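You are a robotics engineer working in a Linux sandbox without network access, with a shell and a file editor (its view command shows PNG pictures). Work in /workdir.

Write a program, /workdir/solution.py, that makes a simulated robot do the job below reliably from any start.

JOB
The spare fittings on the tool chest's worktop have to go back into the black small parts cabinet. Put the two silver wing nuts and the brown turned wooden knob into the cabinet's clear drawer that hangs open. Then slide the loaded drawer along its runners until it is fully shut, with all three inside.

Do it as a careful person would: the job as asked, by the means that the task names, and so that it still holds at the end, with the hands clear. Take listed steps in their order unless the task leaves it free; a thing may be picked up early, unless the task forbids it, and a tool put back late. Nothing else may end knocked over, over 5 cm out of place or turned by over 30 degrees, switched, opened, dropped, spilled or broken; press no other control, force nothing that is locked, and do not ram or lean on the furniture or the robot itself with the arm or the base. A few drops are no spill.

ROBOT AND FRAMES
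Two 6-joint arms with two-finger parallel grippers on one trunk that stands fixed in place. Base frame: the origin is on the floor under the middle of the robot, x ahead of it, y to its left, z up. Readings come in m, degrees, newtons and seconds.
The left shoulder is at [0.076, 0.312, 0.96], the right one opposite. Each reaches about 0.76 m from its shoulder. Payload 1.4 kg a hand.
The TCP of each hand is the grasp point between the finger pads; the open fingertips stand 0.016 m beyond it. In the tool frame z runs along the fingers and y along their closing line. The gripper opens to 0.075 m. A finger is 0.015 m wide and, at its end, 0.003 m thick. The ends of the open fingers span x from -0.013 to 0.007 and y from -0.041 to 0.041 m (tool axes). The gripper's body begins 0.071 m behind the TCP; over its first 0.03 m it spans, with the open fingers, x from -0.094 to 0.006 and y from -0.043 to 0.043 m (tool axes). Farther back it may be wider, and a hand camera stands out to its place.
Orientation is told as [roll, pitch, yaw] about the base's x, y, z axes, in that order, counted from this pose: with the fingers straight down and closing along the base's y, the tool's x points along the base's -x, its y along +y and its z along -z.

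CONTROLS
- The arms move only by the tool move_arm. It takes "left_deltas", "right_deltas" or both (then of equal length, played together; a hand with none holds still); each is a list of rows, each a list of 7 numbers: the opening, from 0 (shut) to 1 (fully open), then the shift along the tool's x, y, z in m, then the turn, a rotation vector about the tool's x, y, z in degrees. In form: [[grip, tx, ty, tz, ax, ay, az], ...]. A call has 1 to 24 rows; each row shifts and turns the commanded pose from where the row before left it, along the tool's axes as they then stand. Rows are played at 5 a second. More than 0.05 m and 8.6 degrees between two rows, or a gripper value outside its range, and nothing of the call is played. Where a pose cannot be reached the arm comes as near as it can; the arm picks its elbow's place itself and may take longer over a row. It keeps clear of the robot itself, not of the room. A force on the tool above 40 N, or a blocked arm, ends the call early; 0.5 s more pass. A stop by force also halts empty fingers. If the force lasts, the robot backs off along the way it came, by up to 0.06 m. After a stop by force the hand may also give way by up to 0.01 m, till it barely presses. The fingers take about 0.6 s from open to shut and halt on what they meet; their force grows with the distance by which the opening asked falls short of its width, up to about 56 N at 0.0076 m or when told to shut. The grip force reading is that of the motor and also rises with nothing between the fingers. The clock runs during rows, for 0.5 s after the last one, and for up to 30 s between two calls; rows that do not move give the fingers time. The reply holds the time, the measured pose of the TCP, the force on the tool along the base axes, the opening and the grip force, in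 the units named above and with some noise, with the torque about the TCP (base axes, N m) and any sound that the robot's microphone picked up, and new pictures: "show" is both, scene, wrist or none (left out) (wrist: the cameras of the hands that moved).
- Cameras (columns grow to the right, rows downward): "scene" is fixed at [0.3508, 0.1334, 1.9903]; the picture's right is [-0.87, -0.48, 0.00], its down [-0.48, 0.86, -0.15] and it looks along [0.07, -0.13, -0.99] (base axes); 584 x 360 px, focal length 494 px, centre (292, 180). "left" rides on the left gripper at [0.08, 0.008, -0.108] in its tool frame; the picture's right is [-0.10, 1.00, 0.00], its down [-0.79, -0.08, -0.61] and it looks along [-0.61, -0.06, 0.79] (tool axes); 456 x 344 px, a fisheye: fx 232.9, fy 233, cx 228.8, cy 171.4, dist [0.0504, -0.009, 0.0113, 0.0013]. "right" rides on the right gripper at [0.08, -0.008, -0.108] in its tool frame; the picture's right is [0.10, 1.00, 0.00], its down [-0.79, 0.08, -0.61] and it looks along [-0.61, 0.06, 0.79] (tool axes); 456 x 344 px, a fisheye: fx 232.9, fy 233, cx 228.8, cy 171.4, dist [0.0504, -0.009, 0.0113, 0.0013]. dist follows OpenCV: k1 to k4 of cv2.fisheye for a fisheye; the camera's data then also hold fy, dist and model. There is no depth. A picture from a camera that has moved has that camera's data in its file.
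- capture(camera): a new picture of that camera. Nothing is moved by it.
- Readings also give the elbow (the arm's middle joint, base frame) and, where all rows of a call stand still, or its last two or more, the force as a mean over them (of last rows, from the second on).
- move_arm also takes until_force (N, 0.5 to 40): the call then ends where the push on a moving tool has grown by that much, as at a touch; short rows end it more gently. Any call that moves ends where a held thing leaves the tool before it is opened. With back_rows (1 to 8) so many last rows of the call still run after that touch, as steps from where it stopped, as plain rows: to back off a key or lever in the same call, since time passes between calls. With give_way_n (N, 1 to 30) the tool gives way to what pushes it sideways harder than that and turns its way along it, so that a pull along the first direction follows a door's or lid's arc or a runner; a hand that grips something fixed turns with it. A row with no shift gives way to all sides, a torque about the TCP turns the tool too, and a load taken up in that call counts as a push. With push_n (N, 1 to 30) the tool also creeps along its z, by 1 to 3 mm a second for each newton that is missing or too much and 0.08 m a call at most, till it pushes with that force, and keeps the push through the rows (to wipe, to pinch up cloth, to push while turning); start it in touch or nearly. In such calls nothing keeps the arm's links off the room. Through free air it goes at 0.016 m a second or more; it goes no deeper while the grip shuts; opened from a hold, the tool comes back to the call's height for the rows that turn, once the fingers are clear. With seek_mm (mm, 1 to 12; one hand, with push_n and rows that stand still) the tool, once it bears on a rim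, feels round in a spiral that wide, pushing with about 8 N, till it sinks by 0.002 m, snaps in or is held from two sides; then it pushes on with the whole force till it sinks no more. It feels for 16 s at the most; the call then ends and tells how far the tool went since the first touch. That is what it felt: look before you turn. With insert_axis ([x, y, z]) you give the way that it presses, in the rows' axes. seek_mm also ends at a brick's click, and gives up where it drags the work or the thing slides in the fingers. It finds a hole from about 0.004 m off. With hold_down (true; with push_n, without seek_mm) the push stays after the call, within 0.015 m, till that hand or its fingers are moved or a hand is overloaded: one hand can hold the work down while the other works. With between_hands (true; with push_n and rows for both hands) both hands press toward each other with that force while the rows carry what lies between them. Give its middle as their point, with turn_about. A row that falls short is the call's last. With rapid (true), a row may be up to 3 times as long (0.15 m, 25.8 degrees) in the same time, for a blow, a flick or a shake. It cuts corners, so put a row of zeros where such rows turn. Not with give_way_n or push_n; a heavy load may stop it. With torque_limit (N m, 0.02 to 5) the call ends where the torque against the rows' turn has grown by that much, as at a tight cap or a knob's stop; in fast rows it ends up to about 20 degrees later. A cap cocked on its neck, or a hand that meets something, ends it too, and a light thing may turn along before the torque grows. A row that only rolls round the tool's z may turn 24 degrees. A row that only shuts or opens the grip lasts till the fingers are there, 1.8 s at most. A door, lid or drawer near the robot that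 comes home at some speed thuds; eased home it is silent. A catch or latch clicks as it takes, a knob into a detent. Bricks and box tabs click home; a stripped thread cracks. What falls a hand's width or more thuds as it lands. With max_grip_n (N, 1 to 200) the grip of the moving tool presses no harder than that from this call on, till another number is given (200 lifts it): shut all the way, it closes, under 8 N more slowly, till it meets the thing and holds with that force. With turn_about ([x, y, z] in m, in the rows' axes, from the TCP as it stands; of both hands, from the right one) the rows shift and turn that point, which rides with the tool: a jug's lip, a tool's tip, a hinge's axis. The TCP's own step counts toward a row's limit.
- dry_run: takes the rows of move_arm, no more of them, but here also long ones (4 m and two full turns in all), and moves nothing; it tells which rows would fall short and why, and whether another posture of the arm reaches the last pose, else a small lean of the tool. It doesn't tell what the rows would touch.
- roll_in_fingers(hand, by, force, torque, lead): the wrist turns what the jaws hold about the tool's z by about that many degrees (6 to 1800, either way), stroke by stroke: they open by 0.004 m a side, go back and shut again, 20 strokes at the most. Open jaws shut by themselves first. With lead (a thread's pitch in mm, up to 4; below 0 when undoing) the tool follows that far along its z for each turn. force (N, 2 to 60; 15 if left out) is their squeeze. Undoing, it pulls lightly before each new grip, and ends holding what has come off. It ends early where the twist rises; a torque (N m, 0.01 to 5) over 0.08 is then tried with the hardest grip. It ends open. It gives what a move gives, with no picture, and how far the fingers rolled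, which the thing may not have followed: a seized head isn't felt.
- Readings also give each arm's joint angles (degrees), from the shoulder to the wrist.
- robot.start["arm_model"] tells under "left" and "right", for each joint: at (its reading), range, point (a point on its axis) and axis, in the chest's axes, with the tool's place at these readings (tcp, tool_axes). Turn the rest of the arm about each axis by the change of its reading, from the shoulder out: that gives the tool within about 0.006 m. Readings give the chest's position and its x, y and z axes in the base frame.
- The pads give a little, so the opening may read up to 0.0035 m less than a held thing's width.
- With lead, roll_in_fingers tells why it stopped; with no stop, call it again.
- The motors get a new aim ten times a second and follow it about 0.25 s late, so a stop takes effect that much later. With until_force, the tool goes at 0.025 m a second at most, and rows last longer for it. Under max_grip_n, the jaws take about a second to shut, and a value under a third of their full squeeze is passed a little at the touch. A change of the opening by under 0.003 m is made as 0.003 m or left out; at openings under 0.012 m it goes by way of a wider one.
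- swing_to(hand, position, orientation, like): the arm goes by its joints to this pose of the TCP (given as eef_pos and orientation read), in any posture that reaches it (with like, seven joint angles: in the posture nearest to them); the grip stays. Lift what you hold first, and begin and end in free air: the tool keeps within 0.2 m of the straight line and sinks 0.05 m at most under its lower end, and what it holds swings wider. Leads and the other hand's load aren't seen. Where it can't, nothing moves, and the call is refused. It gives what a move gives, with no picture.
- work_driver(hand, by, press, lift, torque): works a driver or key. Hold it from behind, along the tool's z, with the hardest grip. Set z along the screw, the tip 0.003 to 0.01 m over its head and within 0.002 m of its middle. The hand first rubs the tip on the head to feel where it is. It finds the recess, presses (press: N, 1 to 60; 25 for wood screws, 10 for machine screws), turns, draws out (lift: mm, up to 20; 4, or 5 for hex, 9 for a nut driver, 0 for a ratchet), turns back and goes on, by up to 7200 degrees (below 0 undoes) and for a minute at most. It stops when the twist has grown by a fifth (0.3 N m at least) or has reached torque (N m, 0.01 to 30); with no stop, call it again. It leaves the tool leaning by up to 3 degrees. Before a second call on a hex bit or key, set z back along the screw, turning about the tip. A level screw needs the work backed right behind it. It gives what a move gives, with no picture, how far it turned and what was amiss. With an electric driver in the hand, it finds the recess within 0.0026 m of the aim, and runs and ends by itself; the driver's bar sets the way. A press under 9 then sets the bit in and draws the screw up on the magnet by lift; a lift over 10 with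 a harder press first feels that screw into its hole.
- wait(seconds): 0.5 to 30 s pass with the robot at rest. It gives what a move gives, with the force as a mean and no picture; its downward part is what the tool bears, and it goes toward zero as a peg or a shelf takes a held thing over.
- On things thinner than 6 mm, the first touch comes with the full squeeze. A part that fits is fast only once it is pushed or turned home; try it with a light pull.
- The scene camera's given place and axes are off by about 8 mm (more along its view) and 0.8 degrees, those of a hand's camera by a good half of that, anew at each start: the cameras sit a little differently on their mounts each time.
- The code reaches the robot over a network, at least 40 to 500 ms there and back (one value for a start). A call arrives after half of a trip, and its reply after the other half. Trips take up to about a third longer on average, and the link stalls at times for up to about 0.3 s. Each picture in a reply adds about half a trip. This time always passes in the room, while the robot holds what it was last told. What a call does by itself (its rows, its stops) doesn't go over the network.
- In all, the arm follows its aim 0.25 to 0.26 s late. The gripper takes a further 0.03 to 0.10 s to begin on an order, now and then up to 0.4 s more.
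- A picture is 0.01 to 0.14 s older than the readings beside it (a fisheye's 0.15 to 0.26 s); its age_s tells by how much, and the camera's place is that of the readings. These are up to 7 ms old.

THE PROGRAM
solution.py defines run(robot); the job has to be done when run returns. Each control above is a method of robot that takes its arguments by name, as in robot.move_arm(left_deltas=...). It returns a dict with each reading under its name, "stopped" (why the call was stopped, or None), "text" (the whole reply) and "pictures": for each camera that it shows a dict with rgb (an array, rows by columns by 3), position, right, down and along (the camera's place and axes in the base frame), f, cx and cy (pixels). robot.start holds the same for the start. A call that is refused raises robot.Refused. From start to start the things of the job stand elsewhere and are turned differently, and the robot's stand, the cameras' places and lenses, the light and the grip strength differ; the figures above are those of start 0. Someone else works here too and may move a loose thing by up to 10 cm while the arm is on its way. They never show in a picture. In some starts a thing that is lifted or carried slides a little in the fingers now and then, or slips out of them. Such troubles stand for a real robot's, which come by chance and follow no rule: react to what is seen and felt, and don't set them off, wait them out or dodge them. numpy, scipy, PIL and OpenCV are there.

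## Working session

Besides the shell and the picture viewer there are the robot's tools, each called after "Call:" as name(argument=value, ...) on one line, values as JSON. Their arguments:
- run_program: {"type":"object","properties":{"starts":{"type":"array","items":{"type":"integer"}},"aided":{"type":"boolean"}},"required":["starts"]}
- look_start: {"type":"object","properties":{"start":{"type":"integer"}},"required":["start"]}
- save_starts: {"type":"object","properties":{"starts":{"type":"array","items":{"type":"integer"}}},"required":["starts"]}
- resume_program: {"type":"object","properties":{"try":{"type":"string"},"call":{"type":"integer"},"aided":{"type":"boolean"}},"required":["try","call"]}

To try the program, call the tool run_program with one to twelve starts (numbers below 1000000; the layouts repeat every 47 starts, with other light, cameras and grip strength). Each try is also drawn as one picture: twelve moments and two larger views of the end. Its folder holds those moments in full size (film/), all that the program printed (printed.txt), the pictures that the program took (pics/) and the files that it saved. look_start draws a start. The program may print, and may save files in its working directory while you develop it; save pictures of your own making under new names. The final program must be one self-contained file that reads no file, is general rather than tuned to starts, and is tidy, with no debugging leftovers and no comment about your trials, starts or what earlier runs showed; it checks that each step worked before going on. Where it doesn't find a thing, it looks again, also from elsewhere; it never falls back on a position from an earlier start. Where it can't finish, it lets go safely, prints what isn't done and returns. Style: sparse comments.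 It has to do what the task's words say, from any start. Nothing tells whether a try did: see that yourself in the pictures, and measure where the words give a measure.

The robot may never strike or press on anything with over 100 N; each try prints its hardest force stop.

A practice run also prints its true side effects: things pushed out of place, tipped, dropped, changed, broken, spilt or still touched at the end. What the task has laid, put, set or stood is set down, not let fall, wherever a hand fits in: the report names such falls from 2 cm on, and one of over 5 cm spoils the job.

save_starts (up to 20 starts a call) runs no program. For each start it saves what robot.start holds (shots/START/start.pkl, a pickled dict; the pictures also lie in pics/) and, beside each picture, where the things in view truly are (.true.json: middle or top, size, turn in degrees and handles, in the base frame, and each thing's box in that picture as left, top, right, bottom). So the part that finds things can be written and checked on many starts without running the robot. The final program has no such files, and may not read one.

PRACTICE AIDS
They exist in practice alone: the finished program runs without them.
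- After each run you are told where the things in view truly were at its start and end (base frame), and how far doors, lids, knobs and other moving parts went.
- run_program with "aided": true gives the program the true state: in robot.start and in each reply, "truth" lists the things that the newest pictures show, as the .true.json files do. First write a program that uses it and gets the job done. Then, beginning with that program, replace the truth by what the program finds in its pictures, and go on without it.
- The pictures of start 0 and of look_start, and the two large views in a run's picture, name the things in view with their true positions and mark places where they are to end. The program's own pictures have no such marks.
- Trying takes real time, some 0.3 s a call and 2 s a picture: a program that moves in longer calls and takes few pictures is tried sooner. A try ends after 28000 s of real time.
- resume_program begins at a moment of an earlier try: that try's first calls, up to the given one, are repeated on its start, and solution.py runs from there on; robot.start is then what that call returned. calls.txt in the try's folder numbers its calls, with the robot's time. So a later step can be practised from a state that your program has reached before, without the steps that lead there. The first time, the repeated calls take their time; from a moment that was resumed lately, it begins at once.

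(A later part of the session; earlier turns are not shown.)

```bash
cd /workdir && cat src/d_arm.py src/e_hand.py src/f_plan.py
```

```text
SIDES = {"left": 1, "right": -1}
ARM_BASE, SHOULDER_OUT = np.array([0.06, 0.3, 0.96]), 0.02
UPPER_ARM, FOREARM, WRIST_LINK = 0.264, 0.2523, 0.0739
WRIST_TO_TCP = np.array([0.044, 0, 0.1664])
# Joints here: azimuth, upper arm's rise, elbow's bend, wrist's pitch, yaw and roll, in degrees.
JOINT_LOW = np.array([-140, -28, 18, -74, -85, -115])
JOINT_HIGH = np.array([140, 175, 158, 98, 85, 115])
FULL_GAP = 0.075
# A finger's sections in the tool frame: z, lowest x, thickness.
FINGER = ((0.016, -0.008, 0.003), (0.008, -0.016, 0.005), (0, -0.024, 0.006), (-0.011, -0.037, 0.009),
          (-0.024, -0.056, 0.014), (-0.038, -0.094, 0.021), (-0.05, -0.094, 0.026), (-0.062, -0.094, 0.024))
FINGER_FACE = 0.006


def arm_frames(side, joints):
    """Elbow, wrist, the wrist's centre, its yaw axis, and the tool's place and axes."""
    azimuth, rise, bend, pitch, yaw, roll = np.moveaxis(np.radians(joints)[..., None], -2, 0)
    out, across = np.cos(azimuth) * X + np.sin(azimuth) * Y, np.cos(azimuth) * Y - np.sin(azimuth) * X

    def way(angle):
        return np.cos(angle) * out + np.sin(angle) * Z

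    elbow = ARM_BASE * (1, SIDES[side], 1) + SHOULDER_OUT * out + UPPER_ARM * way(rise)
    wrist = elbow + FOREARM * way(rise - bend)
    slope = rise - bend - pitch
    centre, back = wrist + WRIST_LINK * way(slope), way(slope + np.pi / 2)
    z = np.cos(yaw) * way(slope) + np.sin(yaw) * across
    x = -np.cos(roll) * back - np.sin(roll) * np.cross(z, back)
    axes = np.stack([x, np.cross(z, x), z], -1)
    return elbow, wrist, centre, back, centre + axes @ WRIST_TO_TCP, axes


def joints_for(side, place, axes, least_bend=0.0):
    centre = place - axes @ WRIST_TO_TCP - ARM_BASE * (1, SIDES[side], 1)
    out = unit(centre * (1, 1, 0))
    x, z = np.broadcast_arrays(axes[..., 0], axes[..., 2], centre)[:2]
    slope = np.arctan2(z[..., 2], dot(z, out))
    back = np.cos(slope)[..., None] * Z - np.sin(slope)[..., None] * out
    far = dot(centre, out) - SHOULDER_OUT - WRIST_LINK * np.cos(slope)
    high = centre[..., 2] - WRIST_LINK * np.sin(slope)
    bend = np.arccos(np.clip((far**2 + high**2 - UPPER_ARM**2 - FOREARM**2) / (2 * UPPER_ARM * FOREARM),
                             -1, np.cos(np.radians(least_bend))))
    rise = np.arctan2(high, far) + np.arctan2(FOREARM * np.sin(bend), UPPER_ARM + FOREARM * np.cos(bend))
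    return np.degrees(np.stack([np.arctan2(out[..., 1], out[..., 0]), rise, bend, rise - bend - slope,
                                np.arcsin(dot(z, np.cross(Z, out))),
                                np.arctan2(dot(np.cross(x, back), z), -dot(back, x))], -1))


def joint_room(joints):
    """How many degrees the joint nearest to its limit has left."""
    return np.minimum(joints - JOINT_LOW, JOINT_HIGH - joints).min(axis=-1)


def within_reach(side, place, axes):
    joints = joints_for(side, place, axes, least_bend=11)
    return arm_frames(side, np.clip(joints, JOINT_LOW - (0, 0, 7, 0, 0, 0), JOINT_HIGH + 1))[4:]


def attitude(heading, pitch, lean=0.0):
    """Tool axes: fingers pitched forward from straight down, leant sideways, turned to heading."""
    heading, pitch, lean = (a[..., None] for a in np.broadcast_arrays(heading, pitch, lean))
    return turn(heading * Z) @ turn(lean * X) @ turn(-pitch * Y) @ FINGERS_DOWN


def finger_points(gap, sign):
    return np.array([(x, sign * (gap / 2 + y), z) for z, low, thick in FINGER for y in (0, thick)
                     for x in np.linspace(low, FINGER_FACE, 2 + int((FINGER_FACE - low) / 0.014))])


def body_points():
    return np.array([(x, y, z) for x in np.linspace(-0.094, FINGER_FACE, 7)
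                     for y in np.linspace(-0.043, 0.043, 6) for z in (-0.071, -0.09)
                     if abs(y) > 0.04 or not -0.09 < x < 0])


def arm_spheres(side, joints, gap, load=None):
    """Centres and radii of spheres that cover the hand, its load and the forearm."""
    elbow, wrist, centre, back, place, axes = arm_frames(side, joints)
    shell = np.vstack([finger_points(gap, 1), finger_points(gap, -1), body_points()])
    balls = [(-0.044, 0, z, 0.031) for z in (-0.105, -0.13, -0.155, -0.18)]
    balls += [(x, 0, -0.118, 0.006) for x in np.arange(-0.01, 0.07, 0.013)]
    balls += [(0.086, 0.008 * SIDES[side], -0.117, 0.019)] + ([load] if load is not None else [])
    balls = np.vstack([np.column_stack([shell, np.zeros(len(shell))]), balls])
    links = [centre + 0.04 * back, centre + 0.065 * back] + [wrist + s * (elbow - wrist) for s in np.linspace(0, 1, 6)]
    points = np.concatenate([place[..., None, :] + balls[:, :3] @ np.swapaxes(axes, -1, -2), np.stack(links, -2)], -2)
    return points, np.concatenate([balls[:, 3], np.full(len(links), 0.04)])


def finger_outline(gap):
    """The edges by which the fingers stand out against the background in their own camera."""
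    inner = ((4.8, 0.4, 16.8), (-6.7, 0.5, 16.8), (-24, 1.2, 0), (-40, 2.8, -15))
    outer = ((4.8, 3.0, 16.8), (4.8, 7.9, -10.1), (4.8, 14.1, -25), (4.8, 20.4, -40))
    tip = ((4.8, 0.7, 16.8), (4.8, 2.4, 16.8))
    lines = []
    for sign in (1, -1):
        for path, side in ((inner, -sign * Y), (outer, sign * Y), (tip, Z), (tip, Z), (tip, Z)):
            path = (np.array(path) / 1000 + gap / 2 * Y) * (1, sign, 1)
            lines += [(a, b, side, 0) for a, b in zip(path, path[1:])]
    return Edges(lines, 0.002)


class Misreading:
    """How far the tool lies from its reading, learnt from one look after another by a Kalman filter."""

    # The furniture's x, y and yaw; the arm's azimuth and its three wrist joints; what is left over.
    LASTING = (0.012, 0.012, 1.0, 0.7, 2.0, 2.0, 2.0)
    PASSING = (0.0025,) * 3 + (0.5,) * 3

    def __init__(self, side):
        self.side, self.joints = side, np.zeros(6)
        self.amounts, self.doubt = np.zeros(13), np.diag(self.LASTING + self.PASSING) ** 2

    def effects(self, place, axes):
        """The tool's shift and turn for a unit of each cause."""
        _, wrist, centre, back, place, _ = arm_frames(self.side, joints_for(self.side, place, axes))
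        hinges = ((Z, 0.75 * X), (Z, ARM_BASE * (1, SIDES[self.side], 1)),
                  (unit(np.cross(back, centre - wrist)), wrist), (back, centre), (axes[..., 2], centre))
        turns = [np.concatenate(np.broadcast_arrays(np.radians(np.cross(axis, place - point)), axis), -1)
                 for axis, point in hinges]
        return np.stack(np.broadcast_arrays(*np.eye(6)[:2], *turns, *np.eye(6)), -1)

    def true(self, place, axes):
        change = self.effects(place, axes) @ self.amounts
        return place + change[..., :3], turn(change[..., 3:]) @ axes

    def as_read(self, place, axes):
        read = place, axes
        for _ in range(2):
            change = self.effects(*read) @ self.amounts
            read = place - change[..., :3], turn(-change[..., 3:]) @ axes
        return read

    def learn(self, view, furniture, place, axes):
        """Corrects the estimate by the furniture's edges in a view, and gives the view as corrected."""
        joints, effects = joints_for(self.side, place, axes), self.effects(place, axes)
        kept = np.repeat([1, np.exp(-(norm(joints - self.joints) + 3) / 70)], (7, 6))
        self.joints, self.amounts = joints, kept * self.amounts
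        self.doubt = np.outer(kept, kept) * self.doubt + np.diag((1 - kept**2) * np.square(self.LASTING + self.PASSING))
        spread, guess = np.linalg.cholesky(effects @ self.doubt @ effects.T), effects @ self.amounts
        fit = Fit(view, furniture.edges(view.moved(guess, place)), place, spread, guess)
        self.fit = fit
        if fit.agreeing >= 25 and fit.share > 0.4:
            gain = self.doubt @ np.linalg.solve(spread, effects).T
            self.amounts = self.amounts + gain @ fit.error
            self.doubt = self.doubt - gain @ (np.eye(6) - fit.doubt) @ gain.T
        return view.moved(effects @ self.amounts, place)


class Hand:
    """One arm. Its poses are true ones: the readings corrected by what its camera sees."""

    def __init__(self, robot, side):
        self.robot, self.side = robot, side
        self.opening = 1.0
        self.grasp = self.load = None
        self.mount, self.mount_share = None, -1
        self.misreading = Misreading(side)
        self.take(robot.start)
        self.aim = self.read

    def take(self, reply):
        angles = reply[f"{self.side}_orientation"]
        self.read = (np.array(reply[f"{self.side}_eef_pos"]),
                     Rotation.from_euler("xyz", angles, degrees=True).as_matrix() @ FINGERS_DOWN)
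        self.gap = reply[f"{self.side}_finger_gap"]
        self.force = np.array(reply[f"{self.side}_force"])
        self.heard = str(reply.get("heard", ""))
        self.emptied = "left the tool" in str(reply.get("stopped"))
        return reply

    @property
    def pose(self):
        return self.misreading.true(*self.read)

    @property
    def joints(self):
        return joints_for(self.side, *self.pose)

    def slack(self, place, axes):
        """How many degrees the joints have to spare at these poses."""
        return np.minimum(joint_room(joints_for(self.side, *self.misreading.as_read(place, axes))),
                          joint_room(joints_for(self.side, place, axes)) + 8)

    def play(self, aims, **options):
        """Plays poses as the motors count them. False if a force stopped the arm."""
        for first in range(0, len(aims), 24):
            rows = []
            for aim in aims[first:first + 24]:
                place, axes = within_reach(self.side, *aim)
                shift, twist = (place - self.aim[0]) @ self.aim[1], turn_of(self.aim[1].T @ axes)
                rows.append([self.opening, *shift.tolist(), *twist.tolist()])
                self.aim = place, axes
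            reply = self.take(self.robot.move_arm(**{f"{self.side}_deltas": rows}, **options))
            if reply["stopped"] or "out of reach" in reply["text"]:
                self.aim = self.read
                return False
        return True

    def follow(self, path, step, **options):
        """Moves along path(share), easing in and out, by at most step per row."""
        shares = np.linspace(0, 1, 25)
        places, axes = (np.array(part) for part in zip(*map(path, shares)))
        twists = turn_of(axes[1:] @ np.swapaxes(axes[:-1], 1, 2))
        rows = np.cumsum([0, *np.maximum(norm(np.diff(places, axis=0)) / step, norm(twists) / 5.5) + 1e-6])
        count = int(1.25 * rows[-1]) + 2
        even = np.arange(1, count + 1) / count
        eased = even - np.sin(2 * np.pi * even) / (8 * np.pi)
        place, axes = self.misreading.as_read(*path(0))
        lead, twist = self.aim[0] - place, turn_of(self.aim[1] @ axes.T)
        aims = []
        for done, share in zip(even, np.interp(eased * rows[-1], rows, shares)):
            place, axes = self.misreading.as_read(*path(share))
            aims.append((place + (1 - done) * lead, turn((1 - done) * twist) @ axes))
        return self.play(aims + aims[-1:], **options)

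    def line(self, place, axes=None, step=0.015, **options):
        start, start_axes = self.pose
        twist = np.zeros(3) if axes is None else turn_of(axes @ start_axes.T)
        return self.follow(lambda s: (start + s * (place - start), turn(s * twist) @ start_axes), step, **options)

    def swing(self, joints, step=0.035):
        start = self.joints
        return self.follow(lambda s: arm_frames(self.side, start + s * (joints - start))[4:], step)

    def settle(self, place, axes, within=0.0015, tries=4):
        """Leads the aim beyond the goal until sag and friction are made up for or the hand rests on something."""
        place, axes = self.misreading.as_read(place, axes)
        for _ in range(tries):
            lead = self.aim[0] - self.read[0]
            if norm(place - self.read[0]) < within or (lead[2] < -0.011 and self.force[2] > 4.5):
                break
            lead *= min(1, 0.022 / norm(lead))
            twist = np.clip(turn_of(self.aim[1] @ self.read[1].T), -2, 2)
            aim = place + lead, turn(twist) @ axes
            if not self.play([aim, aim]):
                break

    def open_to(self, gap, rows=2):
        self.opening = float(np.clip(gap / FULL_GAP, 0, 1))
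        self.play([self.aim] * rows)

    def take_load(self, grasp):
        if self.gap > 0.0008:
            middle = grasp.part.place + (0.014 if grasp.part.kind == "knob" else 0.009) * Z
            self.grasp, self.load = grasp, (*((middle - grasp.place()) @ grasp.axes), 0.022)

    def check_load(self):
        if self.load is not None and (self.gap < 0.0008 or self.emptied):
            self.load = None
            raise Trouble(f"the {self.grasp.part.kind} has slipped out")

    def hide_in(self, view):
        points, radii = arm_spheres(self.side, self.joints, self.gap)
        hidden = view.hidden.astype(np.uint8)
        for pixel, radius in zip(view.pixels(points), (radii + 0.02) * view.focal[0] / norm(points - view.place)):
            cv2.circle(hidden, np.rint(pixel).astype(int).tolist(), int(radius), 1, -1)
        view.hidden = hidden > 0

    def calibrate(self, picture):
        """Finds where the camera sits on the hand from the outline of the wide open fingers."""
        view = View(picture)
        place, axes = self.read
        view.place, view.axes = (view.place - place) @ axes, axes.T @ view.axes
        fit = Fit(view, finger_outline(self.gap), view.place, np.diag([0.003] * 3 + [0.3] * 3))
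        if fit.share > self.mount_share:
            view = fit.view if fit.share > 0.5 else view
            self.mount, self.mount_share = (view.place, view.axes), fit.share

    def look(self, furniture):
        """A picture from this hand, placed by the furniture's edges, which also corrects the pose."""
        picture = self.robot.capture(camera=self.side)["pictures"][self.side]
        if self.gap > 0.07 and self.mount_share < 0.95:
            self.calibrate(picture)
        view = View(picture)
        view.place, view.axes = self.mount
        place, axes = self.read
        for points in (finger_points(self.gap, 1), finger_points(self.gap, -1), self.shell()):
            outline = cv2.convexHull(np.rint(view.pixels(points)).astype(np.int32))
            view.hidden = cv2.fillConvexPoly(view.hidden.astype(np.uint8), outline, 1) > 0
        view.place, view.axes = place + axes @ view.place, axes @ view.axes
        return self.misreading.learn(view, furniture, place, axes)

    def shell(self):
        half = max(0.045, self.gap / 2 + 0.022)
        return np.vstack([box_corners((-0.09, -half, -0.09), (FINGER_FACE, half, -0.055)),
                          box_corners((-0.07, -0.03, -0.13), (-0.02, 0.03, -0.09))])


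PAD = np.array([-0.002, 0, 0.010])
TRUNK = (-0.2, -0.42, 0), (0.12, 0.42, 0.915)
RIGHT_BOUND = -0.42


class Grasp:
    """A pose of the open fingers round a part, which follows small corrections of the part's place."""

    def __init__(self, hand, part, way, place, axes, gap, room, cost):
        self.hand, self.part, self.way, self.axes = hand, part, way, axes
        self.offset, self.gap, self.room, self.cost = place - part.place, gap, room, cost
        self.planned = part.place, part.heading, part.upright
        self.back = max([0.045] + [back for back in (0.06, 0.075, 0.09) if hand.slack(self.place(back), axes) > 8])

    def place(self, back=0.0):
        return self.part.place + self.offset + back * way_out(self.axes)

    def depth(self, place):
        return dot(place - self.place(), way_out(self.axes))

    def still_fits(self):
        place, heading, upright = self.planned
        part = self.part
        twist = 0 if part.kind == "knob" and upright else abs((part.heading - heading + 90) % 180 - 90)
        return part.upright == upright and twist < 16 and norm(part.place - place) < np.clip(self.room / 2, 0.005, 0.02)


def way_out(axes):
    return unit(Z - axes[..., 2])


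class Space:
    """What the arms have to keep clear of."""

    def __init__(self, furniture):
        self.furniture = furniture
        self.things = []

    def clearance(self, points, radii, but=None, hollow=False):
        local = self.furniture.local(points)
        gaps = [box_distance(local, *box) for box in self.furniture.boxes(hollow)]
        gaps += [box_distance(points, *TRUNK), points[..., 1] - RIGHT_BOUND]
        gaps += [thing.distance(points) for thing in self.things if thing is not but]
        return (np.min(gaps, axis=0) - radii).min(axis=-1)

    def room(self, hand, joints):
        """The clearance of the arm and its load from everything, the worktop included."""
        points, radii = arm_spheres(hand.side, joints, max(hand.gap, hand.opening * FULL_GAP), hand.load)
        room = np.minimum(self.clearance(points, radii), (points[..., 2] - radii).min(axis=-1) - TOP)
        if hand.load is not None:
            x, y, _ = np.moveaxis(self.furniture.local(arm_frames(hand.side, joints)[4]), -1, 0)
            room = np.minimum(room, 0.02 + np.min([x - NEAR, y - RIGHT, LEFT - y], axis=0))
        return room

    def route(self, hand, start, goal):
        """Joint positions by way of which the hand gets to the goal, or None."""
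        ends = self.room(hand, np.array([start, goal])) - 0.003

        def clear(*stops):
            path = np.vstack([np.linspace(a, b, 3 + int(np.abs(b - a).max() / 5)) for a, b in zip(stops, stops[1:])])
            places = arm_frames(hand.side, path)[4]
            need = np.minimum(ends[0] + 0.2 * norm(places - places[0]), ends[1] + 0.2 * norm(places - places[-1]))
            return np.all(self.room(hand, path) >= np.minimum(need, 0.03))

        if clear(start, goal):
            return [goal]
        rng = np.random.default_rng(0)
        for shares, scale in itertools.product(([0.5], [0.1, 0.9]), (1, 2)):
            shares = np.clip(shares + rng.normal(0, 0.2, (400, len(shares))), 0, 1)[..., None]
            detours = rng.normal((0, 15, 15, -8, 0, 0), (6, 14, 16, 14, 8, 10), (*shares.shape[:2], 6))
            stops = start + shares * (goal - start) + scale * detours
            stops = stops[np.all((joint_room(stops) > 3) & (self.room(hand, stops) > 0.03), axis=1)]
            for via in sorted(stops, key=lambda s: norm(np.diff([start, *s, goal], axis=0) * (2, 2, 1, 1, 0.6, 0.4)).sum())[:80]:
                if clear(start, *via, goal):
                    return [*via, goal]
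        return None

    def grasp(self, part, hands, failed=()):
        """The best grasp on a part, or None. Ways that have failed count against it."""
        best = None
        for (number, (point, headings, gap, floor, base)), hand in itertools.product(enumerate(part.grips()), hands):
            way = hand.side, number
            base += 2 * failed.count(way)
            if best is not None and base > best.cost:
                continue
            heading, pitch, lean = (a.ravel() for a in np.meshgrid(headings, np.arange(-18, 55, 6.0), np.arange(-45, 46, 7.5)))
            axes = attitude(heading, pitch, lean)
            places = part.place + point - axes @ PAD
            tips = box_corners((-0.008, -gap / 2 - 0.003, 0.016), (FINGER_FACE, gap / 2 + 0.003, 0.016))
            lift = np.maximum(TOP + floor - places[:, 2] - (axes[:, 2] @ tips.T).min(axis=1), 0)
            places[:, 2] += lift - 0.0015 * min(len(failed), 2)
            line = places[:, None] + np.array([0, 0.02, 0.045])[:, None] * way_out(axes)[:, None]
            joints = joints_for(hand.side, line, axes[:, None])
            slack = hand.slack(line, axes[:, None]).min(axis=1)
            skew = np.abs((heading - part.heading + 45) % 90 - 45) * (part.kind == "nut" or not part.upright)
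            cost = (base + (lean / 22) ** 2 + (np.maximum(lift - 0.002, 0) / 0.004) ** 2 + (skew / 18) ** 2
                    + (np.maximum(np.abs(pitch - 8) - 12, 0) / 22) ** 2 + (np.maximum(16 - slack, 0) / 10) ** 2
                    + (np.maximum(6 - slack, 0) / 4) ** 2
                    + (joints[:, 0, 4] / 70) ** 2 + (joints[:, 0, 5] / 160) ** 2 + (joints[:, 0, 0] / 70) ** 2)
            order = [i for i in np.argsort(cost) if slack[i] > 0]
            for first in range(0, len(order), 60):
                rows = order[first:first + 60]
                if best is not None and cost[rows[0]] > best.cost:
                    break
                points, radii = arm_spheres(hand.side, joints[rows], gap)
                room = self.clearance(points, radii, but=part).min(axis=1)
                above = np.where(norm(points[:, 0] - part.place) > 0.06, points[:, 0, :, 2] - radii - TOP, 1).min(axis=1)
                total = cost[rows] + (np.maximum(0.017 - room, 0) / 0.005) ** 2 + (np.maximum(0.016 - above, 0) / 0.004) ** 2
                k = total.argmin()
                if best is None or total[k] < best.cost:
                    best = Grasp(hand, part, way, places[rows[k]], axes[rows[k]], gap, room[k], total[k])
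        return best

    def release(self, hand, gap):
        """The lowest pose that has the load inside the drawer, and a pose above it, or None."""
        furniture = self.furniture
        low, high = furniture.drawer()
        depth, across, height, pitch, swing = (a.ravel() for a in np.meshgrid(
            (0.04, 0.05, 0.06), (-0.02, -0.01, 0, 0.01, 0.02), np.arange(-0.05, 0.011, 0.005),
            np.arange(42, 85, 2.0), (0, 8, 16)))
        places = furniture.world(np.column_stack([low[0] + depth, furniture.column + across, high[2] + height]))
        out = places - ARM_BASE * (1, SIDES[hand.side], 1)
        axes = attitude(np.degrees(np.arctan2(out[:, 1], out[:, 0])) + SIDES[hand.side] * swing, pitch)
        joints = joints_for(hand.side, places, axes)
        loads = furniture.local(places + axes @ hand.load[:3])
        inside = np.minimum(loads[:, 0] - low[0], DRAWER_HALF - np.abs(loads[:, 1] - furniture.column))
        slack = hand.slack(places, axes)
        cost = loads[:, 2] + 0.3 * np.abs(across)
        order = [i for i in np.argsort(cost) if slack[i] > 6 and inside[i] > hand.load[3] + 0.018]
        for first in range(0, len(order), 60):
            rows = order[first:first + 60]
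            room = self.clearance(*arm_spheres(hand.side, joints[rows], gap), hollow=True)
            for i in np.array(rows)[room > 0.009]:
                for more in np.arange(0, 25, 2.0):
                    tilted = turn(-more * axes[i][:, 1]) @ axes[i]
                    place = places[i].copy()
                    place[2] = TOP + high[2] + 0.028 + hand.load[3] - (tilted @ hand.load[:3])[2]
                    if hand.slack(place, tilted) > 6:
                        return joints[i], joints_for(hand.side, place, tilted)
        return None

    def push(self, hand):
        """The cost, hand and pose with which shut fingertips best touch the shut drawer, or None."""
        furniture, side, best = self.furniture, hand.side, None
        shut = Furniture(*furniture.origin[:2], furniture.yaw)
        shut.column, shut.out = furniture.column, 0.0
        for across, pitch, heading in itertools.product((-0.03, 0, 0.03), (78, 82, 86), np.arange(-30, 31, 5.0)):
            axes = furniture.axes @ attitude(heading, pitch)
            tip = np.array([0, furniture.column + SIDES[side] * across, ROWS[0] + LIP_HEIGHT + 0.032])
            place = furniture.world(tip) - 0.016 * axes[:, 2]
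            ends = place - np.outer((-0.006, furniture.out + 0.04), furniture.axes[:, 0])
            slack = hand.slack(ends, axes).min()
            points, radii = arm_spheres(side, joints_for(side, place, axes), 0.0)
            behind = norm(points - place) > 0.03
            room = Space(shut).clearance(points[behind], radii[behind])
            cost = (np.maximum(22 - slack, 0) / 6) ** 2 + (heading / 20) ** 2 + (np.maximum(0.016 - room, 0) / 0.004) ** 2
            if slack > 3 and (best is None or cost < best[0]):
                best = cost, hand, place, axes
        return best
```

```bash
cd /workdir && cat src/g_job.py dev/spy.py; ls tools runs; wc -l tools/*
```

```text
PARK = {"left": joints_for("left", np.array([0.22, 0.45, 1.05]), attitude(45, 12)),
        "right": joints_for("right", np.array([0.28, -0.3, 1.03]), attitude(0, 12))}
# Where the left hand looks over the worktop from: x, y, z, heading, pitch. Mirrored for the right.
LOOKOUTS = ((-0.3, 0.13, 0.2, -20, 38), (-0.33, 0.1, 0.19, -20, 5), (-0.21, 0.25, 0.15, 0, 20),
            (-0.24, 0.02, 0.15, -20, 20))


class Job:
    def __init__(self, robot):
        self.robot = robot
        self.hands = [Hand(robot, side) for side in SIDES]
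        self.furniture = self.space = self.scene = None
        self.missing = {"nut": 2, "knob": 1}
        self.unseen, self.missed = [], []
        self.shut = False

    def work(self):
        self.find_drawer()
        for _ in range(14):
            parts = self.parts() or self.search()
            if not parts:
                break
            self.store(parts)
        if any(self.missing.values()):
            raise Trouble("not all parts could be put into the drawer")
        for _ in range(3):
            self.push_drawer()
            if self.shut:
                return
        raise Trouble("the drawer doesn't stay shut")

    def go(self, hand, goal):
        for _ in range(3):
            stops = self.space.route(hand, hand.joints, goal)
            if stops is None:
                legs = [self.space.route(hand, *ends) for ends in ((hand.joints, PARK[hand.side]), (PARK[hand.side], goal))]
                if None in legs:
                    break
                stops = legs[0] + legs[1]
            if all(hand.swing(stop) for stop in stops):
                return
            hand.check_load()
            hand.look(self.furniture)
        raise Trouble(f"the {hand.side} hand finds no free way")

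    def park(self, hand):
        if np.abs(hand.joints - PARK[hand.side]).max() > 12:
            self.go(hand, PARK[hand.side])

    def picture_from_above(self):
        view = View(self.robot.capture(camera="scene")["pictures"]["scene"])
        if self.scene is not None:
            view.place, view.axes = self.scene.place, self.scene.axes
        return view

    def find_drawer(self):
        for hand in self.hands:
            hand.calibrate(self.robot.start["pictures"][hand.side])
            if hand.pose[0][2] < TOP + 0.1:
                hand.line(hand.pose[0] * (1, 1, 0) + (TOP + 0.1) * Z, step=0.025)
            hand.swing(PARK[hand.side])
        for _ in range(3):
            view = self.picture_from_above()
            furniture = self.furniture = find_furniture(view)
            if furniture is not None:
                break
        else:
            raise Trouble("the cabinet can't be seen")
        self.scene = Fit(view, furniture.edges(view), view.place, np.diag([0.005, 0.005, 0.008, 0.5, 0.5, 0.3])).view
        furniture.column, furniture.out = max(drawers_out(self.scene, furniture).items(), key=lambda item: item[1])
        if furniture.out < 0.07:
            raise Trouble("no drawer stands open far enough")
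        self.space = Space(furniture)
        self.note(self.scene)
        for hand in self.hands:
            self.look_out(hand, LOOKOUTS[0])
            self.park(hand)

    def note(self, view):
        """Adds what a view shows to the known things."""
        for thing in Flat(view, self.furniture).things():
            if not any(known.distance(thing.place) < 0.012 for known in self.space.things):
                self.space.things.append(thing)

    def scan(self):
        """A new look from above, which replaces what was known of the parts."""
        self.scene = self.picture_from_above()
        for hand in self.hands:
            hand.hide_in(self.scene)
        self.space.things = [thing for thing in self.space.things if thing.kind == "other"]
        self.furniture.out = drawers_out(self.scene, self.furniture)[self.furniture.column]
        self.note(self.scene)

    def look_out(self, hand, lookout):
        x, y, z, heading, pitch = np.multiply(lookout, (1, SIDES[hand.side], 1, SIDES[hand.side], 1))
        pose = self.furniture.world((x, y, z)), self.furniture.axes @ attitude(heading, pitch)
        joints = joints_for(hand.side, *pose)
        if hand.slack(*pose) > 0 and self.space.room(hand, joints) > 0.025:
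            hand.opening = 1.0
            self.go(hand, joints)
            self.note(hand.look(self.furniture))

    def parts(self):
        """The parts on the worktop, without those that a close look has found to be none."""
        return [thing for thing in self.space.things if thing.kind != "other"
                and count_near(self.unseen, thing) < (3 if self.missing[thing.kind] else 1)]

    def search(self):
        for hand in self.hands:
            for lookout in LOOKOUTS:
                if any(self.missing.values()) and not self.parts():
                    self.look_out(hand, lookout)
            self.park(hand)
        return self.parts()

    def store(self, parts):
        """Tries to bring the easiest of the parts into the drawer, and checks what came of it."""
        grasps = [grasp for grasp in map(self.plan, parts) if grasp is not None]
        if not grasps:
            raise Trouble("no part can be reached")
        grasp = min(grasps, key=lambda g: g.cost + 5 * count_near(self.unseen, g.part) - 5 * g.part.score)
        kind, before, lifted, released = grasp.part.kind, self.scene, False, False
        try:
            grasp = self.pick(grasp)
            lifted = True
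            self.drop_in(grasp)
            released = True
        except Trouble as trouble:
            print(f"Trying again: {trouble}.")
            self.set_down()
            self.robot.wait(seconds=2)
        for hand in self.hands:
            self.park(hand)
        self.scan()
        arrived = drawer_changed(before, self.scene, self.furniture)
        gone = sum(part.kind == kind for part in self.parts()) < self.missing[kind]
        if lifted and released + arrived + gone >= 2:
            self.missing[kind] = max(0, self.missing[kind] - 1)

    def plan(self, part):
        grasp = self.space.grasp(part, self.hands, [way for place, way in self.missed if norm(place - part.place) < 0.02])
        return grasp if grasp is not None and grasp.room > -0.004 else None

    def pick(self, grasp):
        part = grasp.part
        for _ in range(4):
            hand = grasp.hand
            for other in self.hands:
                if other is not hand:
                    self.park(other)
            hand.opening = grasp.gap / FULL_GAP
            self.go(hand, joints_for(hand.side, grasp.place(grasp.back), grasp.axes))
            try:
                if self.reach(grasp):
                    hand.open_to(0)
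                    hand.take_load(grasp)
            finally:
                if dot(hand.pose[0] - grasp.place(grasp.back), way_out(grasp.axes)) < -0.015:
                    hand.line(hand.pose[0] + (grasp.back - grasp.depth(hand.pose[0])) * way_out(grasp.axes))
            if hand.opening == 0:
                if hand.load is None:
                    self.missed.append((part.place, grasp.way))
                    raise Trouble(f"the fingers shut beside the {part.kind}")
                self.space.things.remove(part)
                return grasp
            grasp = self.plan(part)
            if grasp is None:
                break
        raise Trouble(f"the hand doesn't get round the {part.kind}")

    def reach(self, grasp):
        """Brings the open fingers round the part. False if it no longer lies as it was planned for."""
        hand, part = grasp.hand, grasp.part
        for back, step, within in ((0.03, 0.015, 0.003), (0.0, 0.008, 0.0015)):
            self.sight(hand, part)
            if not grasp.still_fits():
                return False
            if back and grasp.room < 0.02:
                hand.settle(grasp.place(grasp.back), grasp.axes, 0.004)
            if not hand.line(grasp.place(back), grasp.axes, step):
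                return False
            hand.settle(grasp.place(back), grasp.axes, within)
        return True

    def sight(self, hand, part):
        """Corrects the part's place by a close look."""
        view = hand.look(self.furniture)
        flat = Flat(view, self.furniture, near=part.place)
        alike = [thing for thing in flat.things() if thing.kind == part.kind and norm(thing.place - part.place) < 0.04]
        if not alike:
            if flat.shows(part) and not count_near(self.unseen, part):
                self.unseen.append((part.place, None))
                raise Trouble(f"the {part.kind} isn't where it was seen")
            return
        seen = min(alike, key=lambda thing: norm(thing.place - part.place))
        if flat.shows(seen):
            # A flat or poor view tells little of the distance.
            clear = seen.score > 0.8 and flat.shows(part)
            ray = seen.place - view.place
            along, slant = unit(ray * (1, 1, 0)), (norm(ray[:2]) / ray[2]) ** 2
            doubt = slant / (slant + (6 if clear else 0.4))
            part.place = seen.place - doubt * along * dot(seen.place - part.place, along)
            if clear:
                part.heading, part.upright = seen.heading, seen.upright

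    def drop_in(self, grasp):
        hand = grasp.hand
        hand.check_load()
        gap = min(hand.gap + 0.02, FULL_GAP)
        poses = self.space.release(hand, gap)
        if poses is None:
            raise Trouble(f"the {hand.side} hand doesn't reach into the drawer")
        inside, above = poses
        self.go(hand, above)
        hand.look(self.furniture)
        hand.settle(*arm_frames(hand.side, above)[4:], 0.005, tries=2)
        hand.check_load()
        try:
            arrived = hand.swing(inside, 0.012)
            hand.check_load()
            if not arrived:
                raise Trouble("the hand is stopped over the drawer")
            hand.settle(*arm_frames(hand.side, inside)[4:], 0.004, tries=2)
            hand.check_load()
            hand.open_to(gap, rows=4)
            hand.load = None
        finally:
            hand.swing(above, 0.02)

    def set_down(self):
        """Puts what a hand still holds back where it was taken from."""
        for hand in self.hands:
            if hand.load is not None:
                grasp = hand.grasp
                try:
                    self.go(hand, joints_for(hand.side, grasp.place(grasp.back), grasp.axes))
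                    hand.look(self.furniture)
                    hand.line(grasp.place(0.002), grasp.axes, 0.008)
                except Trouble:
                    if hand.load is not None:
                        raise
                    continue
                hand.open_to(grasp.gap)
                hand.load = None
                hand.line(grasp.place(grasp.back))

    def push_drawer(self):
        furniture, inward = self.furniture, self.furniture.axes[:, 0]
        pushes = [push for push in map(self.space.push, self.hands) if push is not None]
        if not pushes:
            raise Trouble("the drawer's front can't be reached")
        _, hand, home, axes = min(pushes, key=lambda push: push[0])
        start = home - (furniture.out + 0.035) * inward
        hand.opening = 0.0
        self.go(hand, joints_for(hand.side, start, axes))
        hand.look(furniture)
        hand.settle(start, axes, 0.005, tries=2)
        stopped = not hand.line(home - 0.018 * inward, axes, 0.008)
        hand.look(furniture)
        sliding, clicked = -dot(hand.force, inward), False
        for _ in range(14):
            if stopped or clicked:
                break
            clicked = "click" in hand.heard
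            place, axes = hand.aim
            moving = hand.play([(place + step * inward, axes) for step in (0.0015, 0.003)], until_force=20)
            stopped = not moving or -dot(hand.force, inward) > sliding + 12
        furniture.out = max(0.0, dot(home - hand.pose[0], inward) - 0.003)
        hand.line(hand.pose[0] - 0.06 * inward + 0.01 * Z)
        self.park(hand)
        furniture.out = drawers_out(self.picture_from_above(), furniture)[furniture.column]
        self.shut = (stopped or clicked) and furniture.out < (0.007 if clicked else 0.004)

    def give_up(self, reason):
        try:
            if self.space is not None:
                self.set_down()
                for hand in self.hands:
                    self.park(hand)
        except (Trouble, self.robot.Refused) as trouble:
            print(f"The hands can't be cleared: {trouble}.")
        print(f"Not done: {reason}. Outside the drawer: {self.missing['nut']} wing nut(s) and "
              f"{self.missing['knob']} knob; the drawer isn't shut.")


def count_near(marks, part):
    return sum(norm(place - part.place) < 0.02 for place, _ in marks)


def run(robot):
    job = Job(robot)
    try:
        job.work()
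        print("Done: the wing nuts and the knob are in the drawer, and it is shut.")
    except (Trouble, robot.Refused) as trouble:
        job.give_up(trouble)


import pickle, builtins, sys
LOG, OUT, NOW = [], [], [0]
def print(*a): OUT.append(f"{NOW[0]:6.1f} #{len(LOG)} " + ' '.join(map(str, a)))
def mm(v): return np.round(np.asarray(v) * 1000).astype(int).tolist()
def brief(p): return f"{p.kind}{'' if p.upright else '(lying)'} {mm(p.place[:2])} {p.heading % 360:.0f} s{p.score:.2f}"
class Spy:
    def __init__(s, robot): s.robot = robot; s.start = robot.start; s.Refused = robot.Refused
    def __getattr__(s, n):
        def f(**k):
            fr = sys._getframe(1); names = []
            while fr: names.append(fr.f_code.co_name); fr = fr.f_back
            r = getattr(s.robot, n)(**k); NOW[0] = r.get('time_s', NOW[0]); LOG.append((' '.join(names[:5]), n, k, dict(r)))
            if r.get('stopped'): print('STOPPED', r['stopped'], names[:6])
            if 'heard' in r: print('heard', r['heard'])
            if 'out of reach' in r['text']: print('REACH', [l for l in r['text'].split('\n') if 'out of reach' in l], names[:6])
            return r
        return f
def wrap(cls, name, after):
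    old = getattr(cls, name)
    def new(*a, **k):
        r = old(*a, **k); after(r, *a); return r
    setattr(cls, name, new)
VIEWS = []
def keep(view, furniture, near):
    truth = next((r.get('truth') for _, _, _, r in LOG[::-1] if r.get('pictures')), None)
    VIEWS.append(dict(view=dict(view.__dict__), furniture=dict(furniture.__dict__), near=None if near is None else np.array(near), truth=truth, call=len(LOG)))
_init = Flat.__init__
def _new(self, view, furniture, near=None): keep(view, furniture, near); _init(self, view, furniture, near)
Flat.__init__ = _new
wrap(Flat, 'things', lambda r, f: print('  sees', '; '.join(map(brief, r))))
wrap(Hand, 'look', lambda r, h, f: print('  look', h.side, h.misreading.fit.agreeing, f'{h.misreading.fit.share:.2f} u{norm(h.misreading.fit.error):.1f}', mm(h.pose[0]), 'err', mm(h.pose[0] - h.read[0]), turn_of(h.pose[1] @ h.read[1].T).round(1)))
wrap(Job, 'plan', lambda g, j, p: print('plan', brief(p), g and (g.way, 'room', mm(g.room), 'cost', round(float(g.cost), 1), 'back', g.back, joints_for(g.hand.side, g.place(), g.axes).round().tolist())))
wrap(Hand, 'take_load', lambda r, h, g: print('GRIP', g.part.kind, 'gap', h.gap, 'miss', mm(h.pose[0] - g.place()), 'lead', mm(h.aim[0] - h.read[0]), 'F', h.force))
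wrap(Job, 'store', lambda r, j, p: print('MISSING', j.missing, 'out', j.furniture.out))
wrap(Job, 'find_drawer', lambda r, j: print('furniture', mm(j.furniture.origin), j.furniture.yaw, j.furniture.column, j.furniture.out, [h.mount_share for h in j.hands]))
wrap(Job, 'push_drawer', lambda r, j: print('PUSHED', j.shut, j.furniture.out))
_run = run
def run(robot):
    try: _run(Spy(robot))
    finally:
        for *_, r in LOG: r['pictures'] = {k: dict(v) for k, v in r.get('pictures', {}).items()}
        for v in VIEWS: v['view'].pop('light'); v['view'].pop('warmth')
        pickle.dump(LOG, open('log.pkl', 'wb')); pickle.dump(VIEWS, open('views.pkl', 'wb')); open('out.txt', 'w').write('\n'.join(OUT) + '\n')
        builtins.print('\n'.join(l for l in OUT if any(w in l for w in ('Trying', 'Done', 'done', 'STOPPED', 'REACH'))))
runs:
004_start1
005_start1
006_start3
007_start0
007_start11
007_start17
007_start2
008_start0
009_start11
009_start17
009_start2
009_start20
010_start17
010_start6
011_start11
011_start29
011_start35
011_start42
011_start43
011_start8
012_start12
012_start18
012_start26
012_start29
012_start32
012_start41
013_start12
013_start18
013_start26
013_start29
013_start32
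013_start41

tools:
avg.py
bundle.py
calls.py
common.py
crop.py
crops.py
data.py
fake.py
fake2.py
fb.py
fing.py
fit1.py
fitdims.py
flats.py
grip1.py
hist.py
kin.py
lag.py
mkdata.py
mkerr.py
mkscene.py
mont.py
pics.py
plan0.py
replay.py
sheet.py
t1.py
t_err.py
t_furn.py
t_kf.py
t_look.py
t_model.py
t_nut.py
t_out.py
t_outs.py
t_plan.py
t_see.py
v_see.py
zoom.py
   26 tools/avg.py
   49 tools/bundle.py
    9 tools/calls.py
   21 tools/common.py
   10 tools/crop.py
   17 tools/crops.py
   19 tools/data.py
   72 tools/fake.py
   26 tools/fake2.py
   40 tools/fb.py
   24 tools/fing.py
   31 tools/fit1.py
   24 tools/fitdims.py
   18 tools/flats.py
   20 tools/grip1.py
   13 tools/hist.py
   31 tools/kin.py
   30 tools/lag.py
    7 tools/mkdata.py
   24 tools/mkerr.py
   10 tools/mkscene.py
   10 tools/mont.py
   13 tools/pics.py
   35 tools/plan0.py
   33 tools/replay.py
   10 tools/sheet.py
   18 tools/t1.py
   11 tools/t_err.py
   10 tools/t_furn.py
   43 tools/t_kf.py
   11 tools/t_look.py
    9 tools/t_model.py
   19 tools/t_nut.py
   18 tools/t_out.py
    8 tools/t_outs.py
   33 tools/t_plan.py
   41 tools/t_see.py
   16 tools/v_see.py
    7 tools/zoom.py
  866 total
```

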